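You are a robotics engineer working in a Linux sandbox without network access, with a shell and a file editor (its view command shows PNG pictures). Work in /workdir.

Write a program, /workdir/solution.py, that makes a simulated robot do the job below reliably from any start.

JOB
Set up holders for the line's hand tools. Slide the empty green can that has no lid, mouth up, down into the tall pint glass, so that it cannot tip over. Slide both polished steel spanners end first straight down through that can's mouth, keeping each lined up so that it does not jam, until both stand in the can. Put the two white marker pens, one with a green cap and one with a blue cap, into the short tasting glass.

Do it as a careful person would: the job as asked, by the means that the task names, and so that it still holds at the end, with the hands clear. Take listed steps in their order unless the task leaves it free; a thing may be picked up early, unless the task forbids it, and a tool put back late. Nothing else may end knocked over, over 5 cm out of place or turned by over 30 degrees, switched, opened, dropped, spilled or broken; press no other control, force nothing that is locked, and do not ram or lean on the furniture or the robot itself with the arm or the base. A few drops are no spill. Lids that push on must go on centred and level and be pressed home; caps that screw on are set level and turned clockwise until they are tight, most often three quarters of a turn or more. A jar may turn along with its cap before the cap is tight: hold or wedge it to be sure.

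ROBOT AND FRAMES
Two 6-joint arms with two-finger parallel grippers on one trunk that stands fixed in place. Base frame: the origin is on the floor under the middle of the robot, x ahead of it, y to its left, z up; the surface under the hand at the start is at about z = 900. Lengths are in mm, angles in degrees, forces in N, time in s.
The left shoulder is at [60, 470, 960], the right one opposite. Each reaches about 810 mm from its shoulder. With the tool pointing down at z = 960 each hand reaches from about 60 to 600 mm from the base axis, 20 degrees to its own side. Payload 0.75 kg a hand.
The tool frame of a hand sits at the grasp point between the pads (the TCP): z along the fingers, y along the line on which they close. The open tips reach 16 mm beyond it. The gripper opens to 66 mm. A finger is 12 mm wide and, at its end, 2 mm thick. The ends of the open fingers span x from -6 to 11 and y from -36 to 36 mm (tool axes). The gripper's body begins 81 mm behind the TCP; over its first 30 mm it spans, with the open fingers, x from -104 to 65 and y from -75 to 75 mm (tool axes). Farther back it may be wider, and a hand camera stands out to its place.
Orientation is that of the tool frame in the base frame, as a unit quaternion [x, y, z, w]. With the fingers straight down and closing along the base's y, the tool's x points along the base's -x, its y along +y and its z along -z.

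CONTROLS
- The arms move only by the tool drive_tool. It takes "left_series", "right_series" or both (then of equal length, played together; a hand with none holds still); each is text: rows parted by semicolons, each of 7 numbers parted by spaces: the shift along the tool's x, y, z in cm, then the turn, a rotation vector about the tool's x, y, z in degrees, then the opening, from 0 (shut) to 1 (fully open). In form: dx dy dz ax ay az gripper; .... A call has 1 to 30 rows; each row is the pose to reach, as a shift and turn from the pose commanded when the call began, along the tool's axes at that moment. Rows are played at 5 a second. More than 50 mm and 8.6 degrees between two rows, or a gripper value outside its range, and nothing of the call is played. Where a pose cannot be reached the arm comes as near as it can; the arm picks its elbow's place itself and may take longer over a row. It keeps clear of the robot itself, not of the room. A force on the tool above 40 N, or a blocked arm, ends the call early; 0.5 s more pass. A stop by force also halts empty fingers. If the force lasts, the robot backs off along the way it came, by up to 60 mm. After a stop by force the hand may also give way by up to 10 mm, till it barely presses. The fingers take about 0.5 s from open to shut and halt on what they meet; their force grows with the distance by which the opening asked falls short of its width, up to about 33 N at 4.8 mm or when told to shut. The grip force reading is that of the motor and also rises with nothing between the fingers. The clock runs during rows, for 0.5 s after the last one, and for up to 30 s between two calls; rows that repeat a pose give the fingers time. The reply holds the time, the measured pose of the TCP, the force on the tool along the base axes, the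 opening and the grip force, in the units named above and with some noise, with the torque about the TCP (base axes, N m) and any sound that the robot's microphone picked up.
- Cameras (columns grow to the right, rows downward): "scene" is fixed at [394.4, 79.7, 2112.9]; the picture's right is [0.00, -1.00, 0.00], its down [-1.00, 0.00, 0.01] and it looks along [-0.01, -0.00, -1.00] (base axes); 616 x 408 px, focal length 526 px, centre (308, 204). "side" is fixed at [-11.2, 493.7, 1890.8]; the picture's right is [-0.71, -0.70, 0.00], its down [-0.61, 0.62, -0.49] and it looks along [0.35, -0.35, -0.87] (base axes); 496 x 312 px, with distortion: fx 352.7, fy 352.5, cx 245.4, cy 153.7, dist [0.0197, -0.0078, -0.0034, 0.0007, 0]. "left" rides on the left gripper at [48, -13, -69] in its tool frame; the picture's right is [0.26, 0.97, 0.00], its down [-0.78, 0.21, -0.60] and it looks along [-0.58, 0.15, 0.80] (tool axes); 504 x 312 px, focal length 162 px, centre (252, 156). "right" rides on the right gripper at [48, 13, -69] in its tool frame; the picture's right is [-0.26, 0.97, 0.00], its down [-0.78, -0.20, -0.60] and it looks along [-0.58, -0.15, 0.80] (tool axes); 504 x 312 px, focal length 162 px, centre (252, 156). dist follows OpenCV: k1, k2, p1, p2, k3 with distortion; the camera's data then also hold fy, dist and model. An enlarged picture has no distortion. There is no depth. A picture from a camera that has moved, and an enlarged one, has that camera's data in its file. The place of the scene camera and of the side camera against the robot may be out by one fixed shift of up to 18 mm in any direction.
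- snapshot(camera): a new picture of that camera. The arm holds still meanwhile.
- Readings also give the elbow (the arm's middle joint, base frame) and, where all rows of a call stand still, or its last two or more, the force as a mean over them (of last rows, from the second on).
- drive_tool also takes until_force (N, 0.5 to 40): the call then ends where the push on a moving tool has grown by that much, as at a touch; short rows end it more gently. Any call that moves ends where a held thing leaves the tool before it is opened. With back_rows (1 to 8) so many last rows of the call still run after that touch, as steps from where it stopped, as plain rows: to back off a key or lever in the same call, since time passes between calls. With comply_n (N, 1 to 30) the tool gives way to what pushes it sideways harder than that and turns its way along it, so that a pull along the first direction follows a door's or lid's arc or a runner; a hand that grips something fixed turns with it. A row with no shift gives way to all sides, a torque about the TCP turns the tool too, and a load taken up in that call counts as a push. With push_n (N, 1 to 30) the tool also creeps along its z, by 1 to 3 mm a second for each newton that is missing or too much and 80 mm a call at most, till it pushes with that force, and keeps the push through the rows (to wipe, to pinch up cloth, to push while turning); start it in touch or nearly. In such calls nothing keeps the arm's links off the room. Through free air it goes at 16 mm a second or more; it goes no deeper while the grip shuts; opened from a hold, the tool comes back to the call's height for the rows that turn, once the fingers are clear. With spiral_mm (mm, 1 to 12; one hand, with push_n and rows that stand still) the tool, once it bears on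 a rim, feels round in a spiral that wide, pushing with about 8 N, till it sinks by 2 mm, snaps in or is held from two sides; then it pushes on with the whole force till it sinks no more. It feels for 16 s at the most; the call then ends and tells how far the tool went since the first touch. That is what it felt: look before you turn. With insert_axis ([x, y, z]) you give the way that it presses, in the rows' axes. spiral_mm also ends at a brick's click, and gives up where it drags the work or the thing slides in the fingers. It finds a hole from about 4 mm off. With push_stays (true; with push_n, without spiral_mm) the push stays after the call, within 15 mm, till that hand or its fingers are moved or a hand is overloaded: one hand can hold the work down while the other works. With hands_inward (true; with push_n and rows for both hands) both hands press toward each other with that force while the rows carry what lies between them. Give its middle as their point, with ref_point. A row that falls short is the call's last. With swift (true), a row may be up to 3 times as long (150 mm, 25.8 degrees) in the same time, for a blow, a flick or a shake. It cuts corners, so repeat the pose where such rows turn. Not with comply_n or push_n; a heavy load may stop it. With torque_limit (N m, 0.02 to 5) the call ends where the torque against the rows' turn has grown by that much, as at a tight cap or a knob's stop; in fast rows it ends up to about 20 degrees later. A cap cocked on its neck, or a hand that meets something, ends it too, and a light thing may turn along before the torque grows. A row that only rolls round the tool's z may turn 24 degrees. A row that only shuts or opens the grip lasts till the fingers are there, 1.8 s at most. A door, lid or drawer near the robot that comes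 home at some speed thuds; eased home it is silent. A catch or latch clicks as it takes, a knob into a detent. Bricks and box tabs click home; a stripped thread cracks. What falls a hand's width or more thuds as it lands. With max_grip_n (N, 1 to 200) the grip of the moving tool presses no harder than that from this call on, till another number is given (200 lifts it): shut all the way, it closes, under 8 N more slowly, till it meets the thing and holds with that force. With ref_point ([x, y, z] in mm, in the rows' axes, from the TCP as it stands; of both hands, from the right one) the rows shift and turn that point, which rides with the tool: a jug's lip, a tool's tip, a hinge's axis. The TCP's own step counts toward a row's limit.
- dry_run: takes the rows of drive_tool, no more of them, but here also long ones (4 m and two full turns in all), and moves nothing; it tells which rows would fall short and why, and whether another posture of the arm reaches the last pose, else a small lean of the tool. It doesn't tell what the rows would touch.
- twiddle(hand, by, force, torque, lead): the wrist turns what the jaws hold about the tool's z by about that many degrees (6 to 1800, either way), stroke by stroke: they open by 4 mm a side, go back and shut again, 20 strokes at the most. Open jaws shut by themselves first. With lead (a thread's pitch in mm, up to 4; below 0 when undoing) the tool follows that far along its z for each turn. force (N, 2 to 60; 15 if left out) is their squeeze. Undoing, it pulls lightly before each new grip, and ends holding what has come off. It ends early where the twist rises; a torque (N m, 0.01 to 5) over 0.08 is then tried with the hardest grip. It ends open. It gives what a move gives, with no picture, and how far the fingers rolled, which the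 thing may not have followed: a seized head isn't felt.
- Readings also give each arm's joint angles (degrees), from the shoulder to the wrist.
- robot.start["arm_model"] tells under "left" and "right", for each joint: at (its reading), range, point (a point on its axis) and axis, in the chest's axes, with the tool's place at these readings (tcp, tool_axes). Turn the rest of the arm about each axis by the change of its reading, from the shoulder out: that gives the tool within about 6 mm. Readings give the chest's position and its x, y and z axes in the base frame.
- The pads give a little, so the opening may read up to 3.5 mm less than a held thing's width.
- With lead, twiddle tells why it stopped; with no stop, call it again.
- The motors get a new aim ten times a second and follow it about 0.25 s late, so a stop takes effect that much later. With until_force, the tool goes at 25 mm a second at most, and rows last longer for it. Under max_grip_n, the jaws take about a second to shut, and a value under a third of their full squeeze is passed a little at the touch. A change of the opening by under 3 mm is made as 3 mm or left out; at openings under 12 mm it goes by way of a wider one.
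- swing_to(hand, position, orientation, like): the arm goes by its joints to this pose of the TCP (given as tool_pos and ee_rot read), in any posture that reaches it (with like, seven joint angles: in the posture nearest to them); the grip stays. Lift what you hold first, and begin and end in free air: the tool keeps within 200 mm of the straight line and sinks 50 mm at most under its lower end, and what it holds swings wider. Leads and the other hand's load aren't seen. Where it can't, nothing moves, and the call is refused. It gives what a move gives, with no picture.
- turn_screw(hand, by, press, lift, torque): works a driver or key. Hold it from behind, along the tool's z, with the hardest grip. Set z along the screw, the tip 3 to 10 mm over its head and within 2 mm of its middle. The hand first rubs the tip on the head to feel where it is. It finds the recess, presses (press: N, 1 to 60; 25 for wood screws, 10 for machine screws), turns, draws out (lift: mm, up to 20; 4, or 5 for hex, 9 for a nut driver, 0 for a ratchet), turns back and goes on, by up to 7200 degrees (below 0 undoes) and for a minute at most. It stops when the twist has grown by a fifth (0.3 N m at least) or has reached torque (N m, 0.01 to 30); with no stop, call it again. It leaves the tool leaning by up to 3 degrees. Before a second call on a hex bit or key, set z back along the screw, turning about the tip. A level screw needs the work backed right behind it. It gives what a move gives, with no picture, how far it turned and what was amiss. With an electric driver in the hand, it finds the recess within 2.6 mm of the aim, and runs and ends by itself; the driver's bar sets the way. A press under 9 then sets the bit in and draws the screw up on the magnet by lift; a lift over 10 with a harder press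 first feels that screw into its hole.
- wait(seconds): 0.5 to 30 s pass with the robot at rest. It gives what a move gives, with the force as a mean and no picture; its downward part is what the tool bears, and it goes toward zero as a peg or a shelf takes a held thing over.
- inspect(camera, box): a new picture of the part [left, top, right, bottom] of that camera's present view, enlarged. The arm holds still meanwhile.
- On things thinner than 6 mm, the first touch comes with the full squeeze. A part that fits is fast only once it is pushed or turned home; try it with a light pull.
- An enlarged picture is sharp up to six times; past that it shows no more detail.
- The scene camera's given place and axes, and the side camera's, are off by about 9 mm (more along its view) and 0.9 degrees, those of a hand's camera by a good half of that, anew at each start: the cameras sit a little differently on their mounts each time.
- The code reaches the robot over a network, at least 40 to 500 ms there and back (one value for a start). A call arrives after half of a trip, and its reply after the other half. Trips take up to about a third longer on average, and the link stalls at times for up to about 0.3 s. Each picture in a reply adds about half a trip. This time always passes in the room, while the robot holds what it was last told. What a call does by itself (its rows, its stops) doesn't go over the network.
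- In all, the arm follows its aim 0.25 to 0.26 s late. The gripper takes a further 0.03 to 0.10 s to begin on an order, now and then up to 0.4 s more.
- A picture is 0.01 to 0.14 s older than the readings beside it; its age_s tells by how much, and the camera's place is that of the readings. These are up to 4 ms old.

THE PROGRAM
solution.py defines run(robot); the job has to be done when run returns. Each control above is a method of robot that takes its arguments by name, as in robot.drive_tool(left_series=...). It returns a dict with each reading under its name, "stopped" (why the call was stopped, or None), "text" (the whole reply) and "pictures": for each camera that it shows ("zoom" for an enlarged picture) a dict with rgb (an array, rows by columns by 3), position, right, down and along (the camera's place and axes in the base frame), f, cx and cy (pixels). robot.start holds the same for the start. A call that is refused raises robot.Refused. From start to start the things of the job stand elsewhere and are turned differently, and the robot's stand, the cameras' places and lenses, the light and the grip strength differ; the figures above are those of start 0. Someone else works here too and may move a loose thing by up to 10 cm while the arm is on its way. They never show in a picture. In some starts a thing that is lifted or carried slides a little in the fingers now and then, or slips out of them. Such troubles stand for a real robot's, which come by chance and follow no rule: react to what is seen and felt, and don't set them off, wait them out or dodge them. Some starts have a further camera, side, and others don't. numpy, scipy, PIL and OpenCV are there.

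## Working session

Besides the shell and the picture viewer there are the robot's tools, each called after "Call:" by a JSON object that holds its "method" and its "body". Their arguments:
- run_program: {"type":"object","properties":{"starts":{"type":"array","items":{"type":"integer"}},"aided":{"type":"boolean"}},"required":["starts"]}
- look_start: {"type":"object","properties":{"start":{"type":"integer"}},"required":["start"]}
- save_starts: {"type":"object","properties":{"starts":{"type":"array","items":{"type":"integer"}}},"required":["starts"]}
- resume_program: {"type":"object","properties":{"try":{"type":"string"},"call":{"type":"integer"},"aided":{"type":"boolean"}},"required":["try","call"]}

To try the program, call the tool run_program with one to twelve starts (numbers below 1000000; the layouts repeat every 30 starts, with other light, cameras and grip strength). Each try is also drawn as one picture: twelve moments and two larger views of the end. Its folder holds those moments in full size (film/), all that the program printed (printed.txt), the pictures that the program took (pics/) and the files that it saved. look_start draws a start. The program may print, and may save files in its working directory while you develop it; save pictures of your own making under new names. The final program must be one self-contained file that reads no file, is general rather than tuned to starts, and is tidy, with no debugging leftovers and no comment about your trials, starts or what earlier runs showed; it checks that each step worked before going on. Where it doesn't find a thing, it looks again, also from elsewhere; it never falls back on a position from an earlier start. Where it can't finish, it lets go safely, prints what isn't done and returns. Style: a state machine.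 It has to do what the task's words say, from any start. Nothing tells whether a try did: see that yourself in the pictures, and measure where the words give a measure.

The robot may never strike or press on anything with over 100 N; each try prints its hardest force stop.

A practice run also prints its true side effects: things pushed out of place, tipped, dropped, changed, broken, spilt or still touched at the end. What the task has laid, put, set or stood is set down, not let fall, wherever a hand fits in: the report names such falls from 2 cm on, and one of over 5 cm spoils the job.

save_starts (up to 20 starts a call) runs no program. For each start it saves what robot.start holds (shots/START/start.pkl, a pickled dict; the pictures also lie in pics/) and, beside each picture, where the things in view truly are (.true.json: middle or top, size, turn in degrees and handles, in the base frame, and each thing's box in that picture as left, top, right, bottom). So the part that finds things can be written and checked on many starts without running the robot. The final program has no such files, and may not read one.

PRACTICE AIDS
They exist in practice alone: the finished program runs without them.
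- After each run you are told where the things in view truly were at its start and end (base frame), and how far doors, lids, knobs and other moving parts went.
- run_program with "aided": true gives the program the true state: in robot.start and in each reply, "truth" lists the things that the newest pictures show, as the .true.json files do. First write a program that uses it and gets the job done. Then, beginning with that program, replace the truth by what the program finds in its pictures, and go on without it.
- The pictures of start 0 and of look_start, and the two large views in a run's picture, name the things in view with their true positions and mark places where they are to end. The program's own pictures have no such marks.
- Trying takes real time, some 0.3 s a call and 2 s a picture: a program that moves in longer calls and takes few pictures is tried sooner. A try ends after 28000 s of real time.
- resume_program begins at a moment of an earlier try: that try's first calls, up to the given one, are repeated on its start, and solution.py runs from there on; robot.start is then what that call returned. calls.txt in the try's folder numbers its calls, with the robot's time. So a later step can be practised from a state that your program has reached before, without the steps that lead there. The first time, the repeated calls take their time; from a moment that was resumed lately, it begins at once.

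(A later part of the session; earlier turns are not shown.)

```bash
cd /workdir; cat src/00_head.py src/10_geometry.py src/20_arm.py
```

```text
"""Sets up tool holders: can into pint glass, spanners into the can, pens into the tasting glass."""

import bisect
import collections
import copy
import enum
import itertools
import math
from dataclasses import dataclass, replace

import cv2
import numpy as np
from scipy.optimize import least_squares
from scipy.spatial.transform import Rotation

# ---------------------------------------------------------------- geometry

EX, EY, UP = np.eye(3)
CUBE = np.array(list(itertools.product((-1.0, 1.0), repeat=3)))
TABLE = 900.0


def unit(v):
    v = np.asarray(v, float)
    return v / np.linalg.norm(v, axis=-1, keepdims=True)


def turn(axis, degrees):
    """Matrix of a turn about a unit axis."""
    x, y, z = axis
    c, s = math.cos(math.radians(degrees)), math.sin(math.radians(degrees))
    k = 1 - c
    return np.array([[c + x * x * k, x * y * k - z * s, x * z * k + y * s],
                     [x * y * k + z * s, c + y * y * k, y * z * k - x * s],
                     [x * z * k - y * s, y * z * k + x * s, c + z * z * k]])


def spin(vector):
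    """Matrix of a rotation vector in degrees."""
    angle = math.sqrt(vector[0] ** 2 + vector[1] ** 2 + vector[2] ** 2)
    return turn(np.asarray(vector) / angle, angle) if angle > 1e-9 else np.eye(3)


def spin_of(matrix):
    return Rotation.from_matrix(matrix).as_rotvec(degrees=True)


def pose(position=(0, 0, 0), axes=None):
    matrix = np.eye(4)
    matrix[:3, 3] = position
    if axes is not None:
        matrix[:3, :3] = axes
    return matrix


def inverse(frame):
    return pose(-frame[:3, :3].T @ frame[:3, 3], frame[:3, :3].T)


def place(frame, points):
    """Points of a frame in the frame's parent."""
    return np.asarray(points, float) @ frame[:3, :3].T + frame[:3, 3]


def shifted(frame, shift):
    return pose(frame[:3, 3] + shift, frame[:3, :3])


def nudge(six):
    """Small pose from a shift and a rotation vector."""
    return pose(six[:3], spin(six[3:]))


def blend(a, b, share):
    """Pose on the straight way from a to b."""
    swivel = spin(spin_of(a[:3, :3] @ b[:3, :3].T) * (1 - share))
    return pose(a[:3, 3] + (b[:3, 3] - a[:3, 3]) * share, swivel @ b[:3, :3])


def heading(degrees):
    return np.array([math.cos(math.radians(degrees)), math.sin(math.radians(degrees)), 0.0])


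def bearing(v):
    return math.degrees(math.atan2(v[1], v[0]))


def wrap(degrees):
    return (degrees + 180) % 360 - 180


def angle_between(a, b):
    return math.degrees(math.acos(np.clip(unit(a) @ unit(b), -1, 1)))


def tool_axes(yaw, pitch, roll=0.0):
    """Fingers raised by pitch from straight down toward the heading yaw."""
    return turn(UP, yaw) @ turn(EY, 180 - pitch) @ turn(UP, roll)


class View:
    """A picture with the pose of its camera (axes: right, down, along).

    Its screens are point clouds whose hulls cover what the arms hide in it."""

    def __init__(self, rgb, frame, f, centre):
        self.rgb, self.frame, self.f, self.centre = rgb, frame, f, np.asarray(centre, float)
        self.screens = []

    @classmethod
    def of(cls, picture):
        axes = np.column_stack([picture["right"], picture["down"], picture["along"]])
        frame = pose(picture["position"], Rotation.from_matrix(axes).as_matrix())
        return cls(picture["rgb"], frame, picture["f"], (picture["cx"], picture["cy"]))

    @property
    def eye(self):
        return self.frame[:3, 3]

    @property
    def size(self):
        return np.array(self.rgb.shape[1::-1], float)

    def moved(self, frame):
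        other = copy.copy(self)
        other.frame = frame
        return other

    def project(self, points):
        local = (np.asarray(points, float) - self.eye) @ self.frame[:3, :3]
        return self.centre + self.f * local[..., :2] / np.maximum(local[..., 2:], 1e-3)

    def depth(self, points):
        return (points - self.eye) @ self.frame[:3, 2]

    def rays(self, pixels):
        flat = (np.asarray(pixels, float) - self.centre) / self.f
        return flat @ self.frame[:3, :2].T + self.frame[:3, 2]

    def on_level(self, pixels, z):
        rays = self.rays(pixels)
        return self.eye + rays * (z - self.eye[2]) / rays[..., 2:]

    def sample(self, image, points):
        """Values of an image of this view where a grid of points shows; 0 outside."""
        pixels = np.clip(self.project(points) - 0.5, -9, 9999).astype(np.float32)
        return cv2.remap(image, pixels[..., 0], pixels[..., 1], cv2.INTER_LINEAR)


def level_grid(low, high, step, z):
    """Points of a level rectangle; rows run along x, columns along y."""
    x, y = np.meshgrid(np.arange(low[0], high[0], step), np.arange(low[1], high[1], step), indexing="ij")
    return np.stack([x, y, np.full_like(x, z)], -1)


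# -------------------------------------------------------------------- arms

class Trouble(Exception):
    """A step did not go as it should."""


JOINTS = [0, 1, 3, 4, 5, 6]                     # readings that belong to the six joints
WRIST_TO_TOOL = turn(EY, 90)
FRICTION = np.array([0.10, 0.88, 0.32, 0.12, 0.17, 0.22])   # degrees that a moving joint trails
GIVE = np.array([0.0, 0.225, 0.10, 0.5, 0.5, 0.0])          # degrees of sag for a N m
ERROR_SPREAD = np.array([2.5] * 6 + [1.5, 1.5, 1.5, 0.15, 0.15, 0.01] + [3, 3, 6] + [0.45] * 3)


class Arm:
    """One arm. Poses are true poses; joint angles are those that the motors read."""

    def __init__(self, robot, name):
        self.robot, self.name = robot, name
        model = robot.start["arm_model"][name]
        points = np.array(model["point"]) + robot.start["chest position"]
        axes, at = np.array(model["axis"]), np.array(model["at"])
        tcp = np.array(model["tcp"]) + robot.start["chest position"]
        upper, fore = points[3] - points[1], points[5] - points[3]
        self.shoulder = points[1]
        self.side = math.copysign(1, self.shoulder[1])
        self.lengths = [np.linalg.norm(v) for v in (upper, fore, tcp - points[5])]
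        self.crank = math.degrees(math.atan2(upper[0], upper[2])) - at[1]
        self.signs = np.sign([axes[0, 2], 1, 1, axes[4] @ fore, 1, axes[6] @ (tcp - points[5])])
        self.limits = np.array(model["range"])[JOINTS]
        self.errors = np.zeros(len(ERROR_SPREAD))   # joint offsets, shoulder mount, camera mount
        self.read(robot.start)
        self.goal, self.command = self.q.copy(), self.read_pose(self.q)
        self.home = self.q.copy()
        self.direction = np.zeros(6)
        self.lead = np.array([-FRICTION, FRICTION])  # of each joint's command, going down and going up
        self.grip, self.load, self.lost = 1.0, 0.0, False
        self.lens = View.of(robot.start["pictures"][name])
        self.camera = inverse(self.command) @ self.lens.frame

    # kinematics

    def links(self, q):
        """Elbow, wrist and tool pose of the ideal arm."""
        a = q * self.signs
        waist = turn(UP, a[0])
        elbow = self.shoulder + waist @ turn(EY, a[1] + self.crank)[:, 2] * self.lengths[0]
        fore = waist @ turn(EY, a[1] + a[2] - 90)
        wrist = elbow + fore[:, 0] * self.lengths[1]
        axes = fore @ turn(EX, a[3]) @ turn(EY, a[4]) @ turn(EX, a[5]) @ WRIST_TO_TOOL
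        return elbow, wrist, pose(wrist + axes[:, 2] * self.lengths[2], axes)

    def read_pose(self, q):
        return self.links(q)[2]

    def mount(self, errors):
        return pose(self.shoulder) @ nudge(errors[6:12]) @ pose(-self.shoulder)

    def pose_at(self, q, errors=None):
        errors = self.errors if errors is None else errors
        return self.mount(errors) @ self.read_pose(q + errors[:6])

    def camera_frame(self, q, read_frame, errors=None):
        """True pose of the hand's camera, from the pose that came with its picture."""
        errors = self.errors if errors is None else errors
        return self.pose_at(q, errors) @ inverse(self.read_pose(q)) @ read_frame @ nudge(errors[12:])

    def posture(self, goal, margin=3.0):
        """The joint angles that reach a pose, or None. The wrist is always bent to the same side."""
        goal = inverse(self.mount(self.errors)) @ goal
        upper, fore, hand = self.lengths
        w = goal[:3, 3] - goal[:3, 2] * hand - self.shoulder
        reach = np.linalg.norm(w)
        if not 150 < reach < upper + fore - 4 - margin:
            return None
        lean = math.degrees(math.atan2(math.hypot(w[0], w[1]), w[2])
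                            - math.acos((upper ** 2 + reach ** 2 - fore ** 2) / (2 * upper * reach)))
        bend = math.degrees(math.acos((reach ** 2 - upper ** 2 - fore ** 2) / (2 * upper * fore)))
        m = (turn(UP, bearing(w)) @ turn(EY, lean + bend - 90)).T @ goal[:3, :3] @ WRIST_TO_TOOL.T
        wrist = np.degrees([math.atan2(m[1, 0], -m[2, 0]), math.acos(np.clip(m[0, 0], -1, 1)), math.atan2(m[0, 1], m[0, 2])])
        q = np.array([bearing(w), lean - self.crank, bend + self.crank, *wrist]) * self.signs - self.errors[:6]
        within = np.all(q > self.limits[:, 0] + margin) and np.all(q < self.limits[:, 1] - margin)
        return q if within and min(q[4], wrist[1]) > 2 * margin else None

    def through(self, q, goals, step, margin=3.0):
        """Postures along straight ways from a posture through some poses, or None."""
        path, begin = [q], self.pose_at(q)
        for goal in goals:
            count = max(1, math.ceil(np.linalg.norm(goal[:3, 3] - begin[:3, 3]) / step),
                        math.ceil(np.linalg.norm(spin_of(goal[:3, :3] @ begin[:3, :3].T)) * 3 / step))
            for i in range(1, count + 1):
                path.append(self.posture(goal if i == count else blend(begin, goal, i / count), margin))
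                if path[-1] is None or np.abs(path[-1] - path[-2]).max() > 60:
                    return None
            begin = goal
        return path[1:]

    def sag(self, q):
        """Degrees by which gravity holds each joint off its command."""
        elbow, wrist, tool = self.links(q)
        a = q * self.signs
        fore = turn(UP, a[0]) @ turn(EY, a[1] + a[2] - 90)
        hinges = {1: (self.shoulder, fore[:, 1]), 2: (elbow, fore[:, 1]),
                  3: (wrist, fore[:, 0] * self.signs[3]), 4: (wrist, fore @ turn(EX, a[3])[:, 1])}
        masses = [((self.shoulder + elbow) / 2, 0.8, 1), ((elbow + wrist) / 2, 0.75, 2),
                  (0.6 * wrist + 0.4 * tool[:3, 3], 0.75, 4), (tool[:3, 3], self.load, 4)]
        torque = np.zeros(6)
        for j, (point, axis) in hinges.items():
            lever = sum(mass * (centre - point) for centre, mass, last in masses if last >= j)
            torque[j] = 0.00981 * (lever[0] * axis[1] - lever[1] * axis[0])
        return GIVE * torque

    def strain(self, q):
        """Grows where the arm is imprecise: stretched out, with a straight wrist, near a joint's end."""
        reach = np.linalg.norm(self.links(q)[1] - self.shoulder)
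        wrist = min(q[4], q[4] + self.errors[4])
        room = min((q - self.limits[:, 0]).min(), (self.limits[:, 1] - q).min())
        return max(0, (reach - 555) / 20) ** 2 + max(0, (16 - wrist) / 7) ** 2 + max(0, (8 - room) / 4) ** 2

    # readings and moves

    def read(self, reply):
        self.q = np.array(reply[self.name + "_joint angles"])[JOINTS]
        self.opening = reply[self.name + "_opening"]
        self.stopped = reply["stopped"]
        tcp = self.read_pose(self.q)[:3, 3]
        slope = np.array([self.read_pose(self.q + step)[:3, 3] - tcp for step in np.eye(6)[:3]]).T
        self.q[:3] += np.linalg.solve(slope.T @ slope + 0.3 * np.eye(3), slope.T @ (reply[self.name + "_tool_pos"] - tcp))

    @property
    def pose(self):
        return self.pose_at(self.q)

    @property
    def eye_frame(self):
        return self.pose @ self.camera @ nudge(self.errors[12:])

    def wait(self, seconds=0.5):
        self.read(self.robot.wait(seconds=seconds))

    def aim(self, q, direction):
        """The pose to command so that the soft joints come to q, moving in that direction."""
        q = q - self.sag(q) + self.lead.mean(0) + direction * (self.lead[1] - self.lead[0]) / 2
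        return self.read_pose(np.clip(q, self.limits[:, 0] + 0.5, self.limits[:, 1] - 0.5))

    def let_be(self):
        """Makes the place where the arm has got to its goal."""
        self.goal, self.direction = self.q.copy(), np.zeros(6)

    def take_stock(self):
        """Rows are steps from the last command, which a stop leaves unknown: this gives the arm a known one."""
        self.wait()
        self.let_be()
        self.command = self.aim(self.q, self.direction)
        try:
            self.read(self.robot.swing_to(hand=self.name, position=self.command[:3, 3].tolist(),
                                          orientation=Rotation.from_matrix(self.command[:3, :3]).as_quat().tolist(),
                                          like=np.insert(self.q, 2, 0).tolist()))
            self.lost = bool(self.stopped)
        except self.robot.Refused:
            self.lost = True

    def play(self, aims, **options):
        """Drives through poses of the ideal arm, in as many rows and calls as it takes."""
        rows, last = [], self.command
        for aim in aims:
            way = inverse(last) @ aim
            count = max(1, math.ceil(np.linalg.norm(way[:3, 3]) / 45),
                        math.ceil(np.linalg.norm(spin_of(way[:3, :3])) / 8))
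            rows += [blend(last, aim, (i + 1) / count) for i in range(count)]
            last = aim
        for first in range(0, len(rows), 30):
            batch = rows[first:first + 30]
            steps = [inverse(self.command) @ row for row in batch]
            series = ";".join(" ".join(f"{x:.4f}" for x in (*(step[:3, 3] / 10), *spin_of(step[:3, :3]), self.grip))
                              for step in steps)
            try:
                self.read(self.robot.drive_tool(**{self.name + "_series": series}, **options))
            except self.robot.Refused as refusal:
                raise Trouble(f"a move of the {self.name} arm was refused: {refusal}") from None
            if self.stopped:
                self.lost = True
                raise Trouble(f"the {self.name} arm was stopped: {self.stopped}")
            self.command = batch[-1]

    def follow(self, path):
        """Goes through closely spaced postures, leading each joint by its friction, then eases off."""
        aims, last = [], self.q
        for q in path:
            self.direction = np.where(np.abs(q - last) > 0.04, np.sign(q - last), 0.0)
            aims.append(self.aim(q, self.direction))
            last = q
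        self.goal = last
        self.play(aims + [aims[-1]] * 2 + [self.aim(last, 0.5 * self.direction)])

    def swing(self, stops, pace=1.0):
        """Goes by the joints from posture to posture, easing in and out."""
        self.lead = np.array([-FRICTION, FRICTION])
        fine = np.vstack([self.q] + [np.linspace(a, b, 13)[1:] for a, b in zip([self.q] + stops, stops)])
        poses = [self.read_pose(q) for q in fine]
        efforts = [max(np.linalg.norm(b[:3, 3] - a[:3, 3]) / 40, np.linalg.norm(spin_of(b[:3, :3] @ a[:3, :3].T)) / 7.5,
                       np.abs(r - q).max() / 12) for a, b, q, r in zip(poses, poses[1:], fine, fine[1:])]
        done = np.append(0, np.cumsum(efforts))
        count = math.ceil(done[-1] / pace) + 3
        speeds = np.minimum(1, np.minimum(np.arange(1, count + 1), np.arange(count, 0, -1)) / 3)
        marks = np.cumsum(speeds) / speeds.sum() * done[-1]
        self.follow(np.column_stack([np.interp(marks, done, joint) for joint in fine.T]))
        if np.linalg.norm(self.miss()) > 25 or np.abs(self.goal - self.q).max() > 25:
            self.lost = True
            raise Trouble(f"the {self.name} arm did not get where it was sent")

    def rest(self):
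        """Takes the lead off the joints, so that they do not creep on."""
        self.direction = np.zeros(6)
        self.play([self.aim(self.goal, self.direction)])

    def miss(self, point=(0, 0, 0)):
        """What a point of the tool's frame still lacks of its goal."""
        return place(self.pose_at(self.goal), point) - place(self.pose, point)

    def settle(self, within=1.0, point=(0, 0, 0), tries=5):
        """Corrects in free air till a point of the tool is that near its goal; tells whether it is."""
        for _ in range(tries):
            if np.linalg.norm(self.miss(point)) < within:
                return True
            gap = self.goal - self.q
            for row, way in enumerate((-1, 1)):
                self.lead[row] += np.where(self.direction == way, np.clip(0.6 * gap, -0.4, 0.4), 0.0)
            self.direction = np.where(np.abs(gap) > [0.05, 0.05, 0.06, 0.2, 0.12, 0.2], np.sign(gap), 0.0)
            self.play([self.aim(self.goal, self.direction)] * 3 + [self.aim(self.goal, 0.5 * self.direction)])
        return np.linalg.norm(self.miss(point)) < within

    def glide(self, *goals, step=15.0):
        """Moves the tool straight from pose to pose, by step mm in a row."""
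        path = self.through(self.goal, goals, step, margin=1.0)
        if path is None:
            raise Trouble(f"the {self.name} arm cannot go straight on from here")
        self.follow(path)

    def set_grip(self, width, force=200):
        """Opens to a width in mm, or shuts with that force when the width is 0."""
        self.grip = min(width / 66, 1.0)
        self.play([self.command] * (7 if width == 0 else 3), max_grip_n=force)
```

```bash
cd /workdir; cat src/30_cameras.py src/40_things.py
```

```text
# ------------------------------------------------- cameras and calibration

WORK_LOW, WORK_HIGH = np.array([200.0, -490.0]), np.array([820.0, 520.0])
SCENE_SPREAD = np.array([12, 12, 15, 0.7, 0.7, 0.7])
CALIBRATION_POSTURES = np.array([[35, 10, 65, -5, 100, 10], [30, 25, 45, 25, 95, 30], [30, 15, 65, 35, 75, 145],
                                 [30, 0, 85, 35, 70, 135], [45, -8, 88, 0, 80, -75], [60, 15, 65, -10, 60, -145],
                                 [60, 20, 60, -50, 105, -130], [50, 30, 40, -40, 110, -140]], float)
SEARCH_POSTURES = np.array([[30, 5, 52, 0, 105, 0], [5, -5, 55, 0, 95, 160], [40, 10, 45, 0, 85, 160]], float)
GRAIN_GRID = level_grid(WORK_LOW, WORK_HIGH, 1.5, TABLE)


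def grain_map(view):
    """The speckle of the bench seen from above, evened out in contrast, and where it is usable."""
    detail = view.f / abs(view.eye[2] - TABLE) * 1.5
    rgb = cv2.GaussianBlur(view.rgb, (0, 0), max(0.3, 0.35 * detail))
    rgb = view.sample(rgb, GRAIN_GRID).astype(np.float32)
    grey = rgb @ np.float32([0.5, 0.35, 0.15])
    usable = ((grey > 80) & (rgb[..., 2] > rgb[..., 0] - 12)).astype(np.uint8)
    usable = cv2.erode(usable, np.ones((5, 5), np.uint8)).astype(np.float32)

    def mean(image, sigma):
        return cv2.GaussianBlur(image * usable, (0, 0), sigma) / (cv2.GaussianBlur(usable, (0, 0), sigma) + 1e-3)

    grain = (mean(grey, 1.0) - mean(grey, 4.0)) * usable
    return np.clip(grain / np.sqrt(mean(grain ** 2, 7.0) + 1.0), -2.5, 2.5), usable


def peak_offset(before, at, after):
    curve = before - 2 * at + after
    return 0.5 * (before - after) / curve if curve < 0 else 0.0


def match_grain(reference, view, reach, half=20):
    """Patches of bench in a view: their pixels, and where they lie in the reference map.

    The speckle turns from light to dark near glare, so either sign of the correlation counts."""
    grain, usable = grain_map(view)
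    padded = cv2.copyMakeBorder(reference, reach, reach, reach, reach, cv2.BORDER_CONSTANT, value=0)
    side = 2 * half + 1
    energy = cv2.boxFilter(padded ** 2, -1, (side, side), normalize=False) + 0.1 * side ** 2
    seen, known = [], []
    for i, j in itertools.product(range(half, grain.shape[0] - half, half), range(half, grain.shape[1] - half, half)):
        window = np.s_[i - half:i + half + 1, j - half:j + half + 1]
        patch = grain[window]
        if usable[window].mean() < 0.75 or patch.std() < 0.35:
            continue
        fit = cv2.matchTemplate(padded[i - half:i + half + 1 + 2 * reach, j - half:j + half + 1 + 2 * reach],
                                patch, cv2.TM_CCORR)
        fit = np.abs(fit) / np.sqrt((patch ** 2).sum() * energy[i:i + 2 * reach + 1, j:j + 2 * reach + 1])
        u, v = np.unravel_index(fit.argmax(), fit.shape)
        if fit[u, v] > 0.35 and min(u, v) > 0 and max(u, v) < 2 * reach:
            shift = [u - reach + peak_offset(*fit[u - 1:u + 2, v]), v - reach + peak_offset(*fit[u, v - 1:v + 2]), 0]
            seen.append(GRAIN_GRID[i, j])
            known.append(GRAIN_GRID[i, j] + 1.5 * np.array(shift))
    return view.project(np.reshape(seen, (-1, 3))), np.reshape(known, (-1, 3))


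def register(reference, view, reaches):
    """Lays a hand's picture on the reference map; gives the pixels and bench points that agree."""
    weight = np.diag([0.05] * 3 + [0.12] * 3)
    chance = np.random.default_rng(0)
    error = np.zeros(6)
    for reach in reaches:
        pixels, points = match_grain(reference, view.moved(view.frame @ nudge(error)), reach)
        if len(points) < 12:
            return pixels[:0], points[:0]

        def misfit(x):
            return (view.moved(view.frame @ nudge(x)).on_level(pixels, TABLE) - points)[:, :2]

        if reach > 10:
            now = misfit(error)
            slope = np.stack([(misfit(error + d) - now) / 0.01 for d in np.eye(6) * 0.01], -1)
            picks = [chance.choice(len(points), 3, replace=False) for _ in range(300)]
            steps = [np.linalg.lstsq(np.vstack([*slope[k], weight]), -np.append(now[k], weight @ error), rcond=None)[0]
                     for k in picks]
            error = error + max(steps, key=lambda s: np.maximum(0, 36 - ((now + slope @ s) ** 2).sum(1)).sum())
        error = least_squares(lambda x: np.append(misfit(x), weight @ x), error, loss="cauchy", f_scale=1.5).x
    agree = np.linalg.norm(misfit(error), axis=1) < 3
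    if agree.sum() < max(12, 0.6 * len(agree)):
        agree[:] = False
    return pixels[agree], points[agree]


class Cameras:
    """Takes pictures, and gives them the true poses of their cameras once it is calibrated."""

    def __init__(self, robot, arms):
        self.robot, self.arms = robot, arms
        self.lens = View.of(robot.start["pictures"]["scene"])
        self.errors = np.zeros(6)

    def scene_frame(self, errors=None):
        return self.lens.frame @ nudge(self.errors if errors is None else errors)

    def enlarge(self, camera, box):
        """A picture of a part of a camera's view. Enlarged pictures are free of distortion."""
        return View.of(self.robot.inspect(camera=camera, box=[round(float(x)) for x in box])["pictures"]["zoom"])

    def screened(self, view, owner, interest=None):
        """Adds the parts of the arms as screens, except those that lie well beyond the point of interest."""
        parts = [part for arm in self.arms for part in arm_screens(arm)[:2 if arm is owner else None]]
        view.screens = [part for part in parts if interest is None or view.depth(part).min() < view.depth(interest) + 25]
        return view

    @staticmethod
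    def box_around(lens, points, most):
        pixels = lens.project(points)
        low, high = np.clip(pixels.min(0), 0, lens.size), np.clip(pixels.max(0), 0, lens.size)
        half = lens.size / 2 * np.clip(((high - low) / lens.size).max(), 1 / most, 1)
        middle = np.clip((low + high) / 2, half, lens.size - half)
        return np.append(middle - half, middle + half)

    def close_up(self, points, arm=None):
        """A picture of some points, as large as they allow: from overhead, or by the camera of an arm."""
        if arm:
            view = self.enlarge(arm.name, self.box_around(arm.lens.moved(arm.eye_frame), points, 5))
            view = view.moved(arm.camera_frame(arm.q, view.frame))
        else:
            lens = self.lens.moved(self.scene_frame())
            view = self.enlarge("scene", self.box_around(lens, points, 5)).moved(lens.frame)
        return self.screened(view, arm, points.mean(0))

    def mosaic(self, camera, lens, times=3):
        """All that a camera sees of the work area, blended from enlarged tiles that overlap a little."""
        size = tuple(int(x) for x in lens.size * times)
        total = np.zeros((*size[::-1], 4), np.float32)
        wanted = np.clip(lens.project(level_grid(WORK_LOW, WORK_HIGH, 20.0, TABLE + 60).reshape(-1, 3)), 0, lens.size)
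        tile = lens.size / 2.8
        low = np.minimum(wanted.min(0), lens.size - tile)
        high = np.maximum(wanted.max(0), low + tile)
        for corner in itertools.product(*map(np.linspace, low, high - tile, np.ceil((high - low - 12) / (tile - 12)).astype(int))):
            if np.all((wanted > corner) & (wanted < corner + tile), axis=1).any():
                part = self.enlarge(camera, [*corner, *(corner + tile)])
                ramps = [np.minimum(np.arange(n) + 0.1, np.arange(n)[::-1] + 0.1).clip(0, 40) for n in part.rgb.shape[:2]]
                weighted = np.float32(np.dstack([part.rgb, np.ones(part.rgb.shape[:2])]) * np.outer(*ramps)[..., None])
                scale = lens.f * times / part.f
                shift = lens.centre * times - 0.5 - (part.centre - 0.5) * scale
                total += cv2.warpAffine(weighted, np.column_stack([np.eye(2) * scale, shift]), size, flags=cv2.INTER_CUBIC)
        canvas = np.uint8(np.clip(total[..., :3] / np.maximum(total[..., 3:], 1e-3), 0, 255))
        return View(canvas, lens.frame, lens.f * times, lens.centre * times)

    def overview(self, arm=None):
        """The work area as the overhead camera sees it, or as the camera of an arm does."""
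        if arm:
            return self.screened(self.mosaic(arm.name, arm.lens.moved(arm.eye_frame)), arm)
        return self.screened(self.mosaic("scene", self.lens.moved(self.scene_frame())), None)

    def glimpse(self, arm):
        """A whole picture of a hand's camera, with what it takes to place it once the arm is calibrated."""
        view = self.enlarge(arm.name, [0, 0, *arm.lens.size])
        return arm, arm.q, view

    def calibrate(self, overview, glimpses):
        """Fits the errors of joints and camera mounts, so that the hands see the bench as the overview does.

        Gives the glimpses that agree with the fit."""
        reference = grain_map(overview)[0]
        spread = np.concatenate([SCENE_SPREAD] + [ERROR_SPREAD] * len(self.arms))
        x = np.concatenate([self.errors] + [arm.errors for arm in self.arms])

        def frame(x, glimpse):
            arm, q, raw = glimpse
            return arm.camera_frame(q, raw.frame, x[6:].reshape(len(self.arms), -1)[self.arms.index(arm)])

        def misfits(x):
            scene = overview.moved(self.scene_frame(x[:6]))
            return [glimpse[2].moved(frame(x, glimpse)).project(scene.on_level(overhead, TABLE)) - pixels
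                    for glimpse, pixels, overhead in matches]

        for reaches in ((36, 7, 3), (14, 4)):
            matches = []
            for glimpse in glimpses:
                guess = overview.frame @ inverse(self.scene_frame(x[:6])) @ frame(x, glimpse)
                pixels, points = register(reference, glimpse[2].moved(guess), reaches)
                if len(points):
                    matches.append((glimpse, pixels, overview.project(points)))
            if not matches:
                return []
            x = least_squares(lambda x: np.append(np.concatenate(misfits(x)), x / spread), x,
                              x_scale=spread, loss="soft_l1", f_scale=0.7, max_nfev=15).x
        self.errors = x[:6]
        for arm, errors in zip(self.arms, x[6:].reshape(len(self.arms), -1)):
            arm.errors = errors
        return [match[0] for match, misfit in zip(matches, misfits(x)) if np.median(np.linalg.norm(misfit, axis=1)) < 1.2]


# -------------------------------------------------------- things and hands

@dataclass(frozen=True, eq=False)
class Kind:
    name: str
    length: float
    radius: float
    bore: float = 0.0       # radius of a holder's mouth
    floor: float = 0.0      # how high over a holder's foot its contents come to rest


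CAN = Kind("can", 154.0, 33.0, bore=26.5, floor=4.0)
PINT = Kind("pint glass", 150.0, 43.5, bore=39.0, floor=47.0)
TASTING = Kind("tasting glass", 92.0, 39.0, bore=36.0, floor=12.0)
SPANNER = Kind("spanner", 174.0, 15.0)
PEN = Kind("pen", 135.0, 9.0)
HOLDER_FOR = {CAN: PINT, SPANNER: CAN, PEN: TASTING}    # in the order of the job
COUNT = {PINT: 1, TASTING: 1, CAN: 1, SPANNER: 2, PEN: 2}
LYING_HEIGHT = {CAN: 33.0, SPANNER: 4.5, PEN: 9.0}
RING_HEAD, OPEN_HEAD = (-76.5, 0.0), (73.3, 1.6)    # middles of a spanner's heads


def axes_along(axis, across):
    """Axes with x along one direction and z as near as can be to another."""
    y = unit(np.cross(across, axis))
    return np.column_stack([axis, y, np.cross(axis, y)])


class Thing:
    """A thing at a pose. Its x axis points to its mouth, its cap or its open jaw."""

    def __init__(self, kind, frame):
        self.kind, self.frame = kind, frame

    @classmethod
    def standing(cls, kind, xy, foot=TABLE):
        return cls(kind, pose([xy[0], xy[1], foot + kind.length / 2], axes_along(UP, EX)))

    @classmethod
    def lying(cls, kind, xy, yaw):
        return cls(kind, pose([xy[0], xy[1], TABLE + LYING_HEIGHT[kind]], turn(UP, yaw)))

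    @property
    def centre(self):
        return self.frame[:3, 3]

    @property
    def axis(self):
        return self.frame[:3, 0]

    @property
    def upright(self):
        return abs(self.axis[2]) > 0.7

    def end(self, sign=1):
        return self.centre + sign * self.kind.length / 2 * self.axis

    def moved(self, frame):
        """The same thing, carried along by a change of frame."""
        return Thing(self.kind, frame @ self.frame)

    @property
    def foot(self):
        return self.end(-math.copysign(1, self.axis[2]))

    @property
    def top(self):
        return self.end(math.copysign(1, self.axis[2]))

    def holds(self, thing):
        """Whether a thing's foot is well down in this holder."""
        height, *aside = place(inverse(self.frame), thing.foot)
        return height < self.kind.length / 2 - 35 and math.hypot(*aside) < self.kind.bore + 3 and thing.upright

    def half_width(self, along):
        if self.kind is SPANNER:
            return np.interp(along, [-70, -62, 50, 66], [10.6, 7, 8, 15.5])
        return np.full_like(along, self.kind.radius)

    def distance(self, points):
        """How far points lie outside the bar, rod or tube that holds the thing."""
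        x, y, z = np.moveaxis((points - self.centre) @ self.frame[:3, :3], -1, 0)
        if self.kind is SPANNER:
            gaps = [np.abs(y) - self.half_width(x), np.abs(z) - LYING_HEIGHT[SPANNER]]
        else:
            gaps = [np.maximum(np.hypot(y, z) - self.kind.radius, (self.kind.bore or -99) - np.hypot(y, z))]
        gaps = np.array(gaps + [np.abs(x) - self.kind.length / 2])
        return np.linalg.norm(np.maximum(gaps, 0), axis=0) + np.minimum(gaps.max(0), 0)

    def skin(self):
        along, angle = np.meshgrid(np.linspace(-0.5, 0.5, 9) * self.kind.length, np.arange(8) * math.pi / 4)
        thickness = LYING_HEIGHT.get(self.kind, self.kind.radius)
        return place(self.frame, np.dstack([along, self.half_width(along) * np.cos(angle), thickness * np.sin(angle)]).reshape(-1, 3))


TIP_Z, TIP_EDGES, EDGE_SLOPES = 15.5, (-2.5, 7.5), (-0.445, 0.21)
TIP = np.array([np.mean(TIP_EDGES), 0.0, TIP_Z])
HAND_BODY = np.array([(x, y, z) for xs, ys, zs in [
    ((-32, 32), (-75, -38, 0, 38, 75), (-75, -111)),        # rail
    ((32, 65), (-25, 25), (-66, -105)),                     # camera
    ((-70, -104), (-25, 25), (-81,)),                       # camera bracket
    ((-124, -70), (-25, 25), (-125,)),
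    ((-35, 35), (-35, 35), (-150, -200))] for x in xs for y in ys for z in zs], float)


def finger_points(opening):
    """Points on the edges of both fingers, in the tool's frame."""
    back = np.array([0, 4, 8, 13, 18, 23, 28, 34, 40, 47, 55, 65, 75.0])
    return np.concatenate([np.column_stack([edge + slope * back, side * (opening / 2 + thick + flare * back), TIP_Z - back])
                           for edge, slope in zip(TIP_EDGES, EDGE_SLOPES) for side in (-1, 1)
                           for thick, flare in ((0, 0.08), (2.5, 0.3))])


def arm_points(arm, q, tool_points):
    """Points of the forearm and of a set that rides with the tool, at a posture."""
    elbow, wrist, tool = arm.links(q + arm.errors[:6])
    forearm = wrist + np.outer([0.2, 0.45, 0.7], elbow - wrist) - 35 * UP
    return place(arm.mount(arm.errors), np.vstack([place(tool, tool_points), forearm]))


def arm_screens(arm):
    """Point clouds whose hulls cover the arm as it stands; the first two are the fingers."""
    elbow, wrist, _ = arm.links(arm.q + arm.errors[:6])
    fingers = finger_points(arm.opening + 2)
    hand = [fingers[fingers[:, 1] * side > 0] for side in (-1, 1)] + [HAND_BODY[:20], HAND_BODY[20:28], HAND_BODY[28:]]
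    links = [np.vstack([a + 35 * CUBE, b + 35 * CUBE]) for a, b in ((wrist, elbow), (elbow, arm.shoulder))]
    return [place(arm.pose, part) for part in hand] + [place(arm.mount(arm.errors), link) for link in links]


def riders(hold=None):
    """Points that ride with the tool: the hand, the open fingers and what they hold."""
    return np.vstack([HAND_BODY, finger_points(66)[::4]] + ([hold.thing.skin()] if hold else []))


class Hold:
    """How a thing sits in the fingers; top is the sign of the end that is to be uppermost."""

    def __init__(self, thing, tool, top):
        self.thing, self.top = thing.moved(inverse(tool)), top
        self.foot, self.up = self.thing.end(-top), top * self.thing.axis

    def tool_pose(self, foot, up, yaw):
        """The pose that stands the thing on a point, along a direction, with the fingers heading yaw."""
        axes = axes_along(up, heading(yaw)) @ axes_along(self.up, UP).T
        return pose(foot - axes @ self.foot, axes)
```

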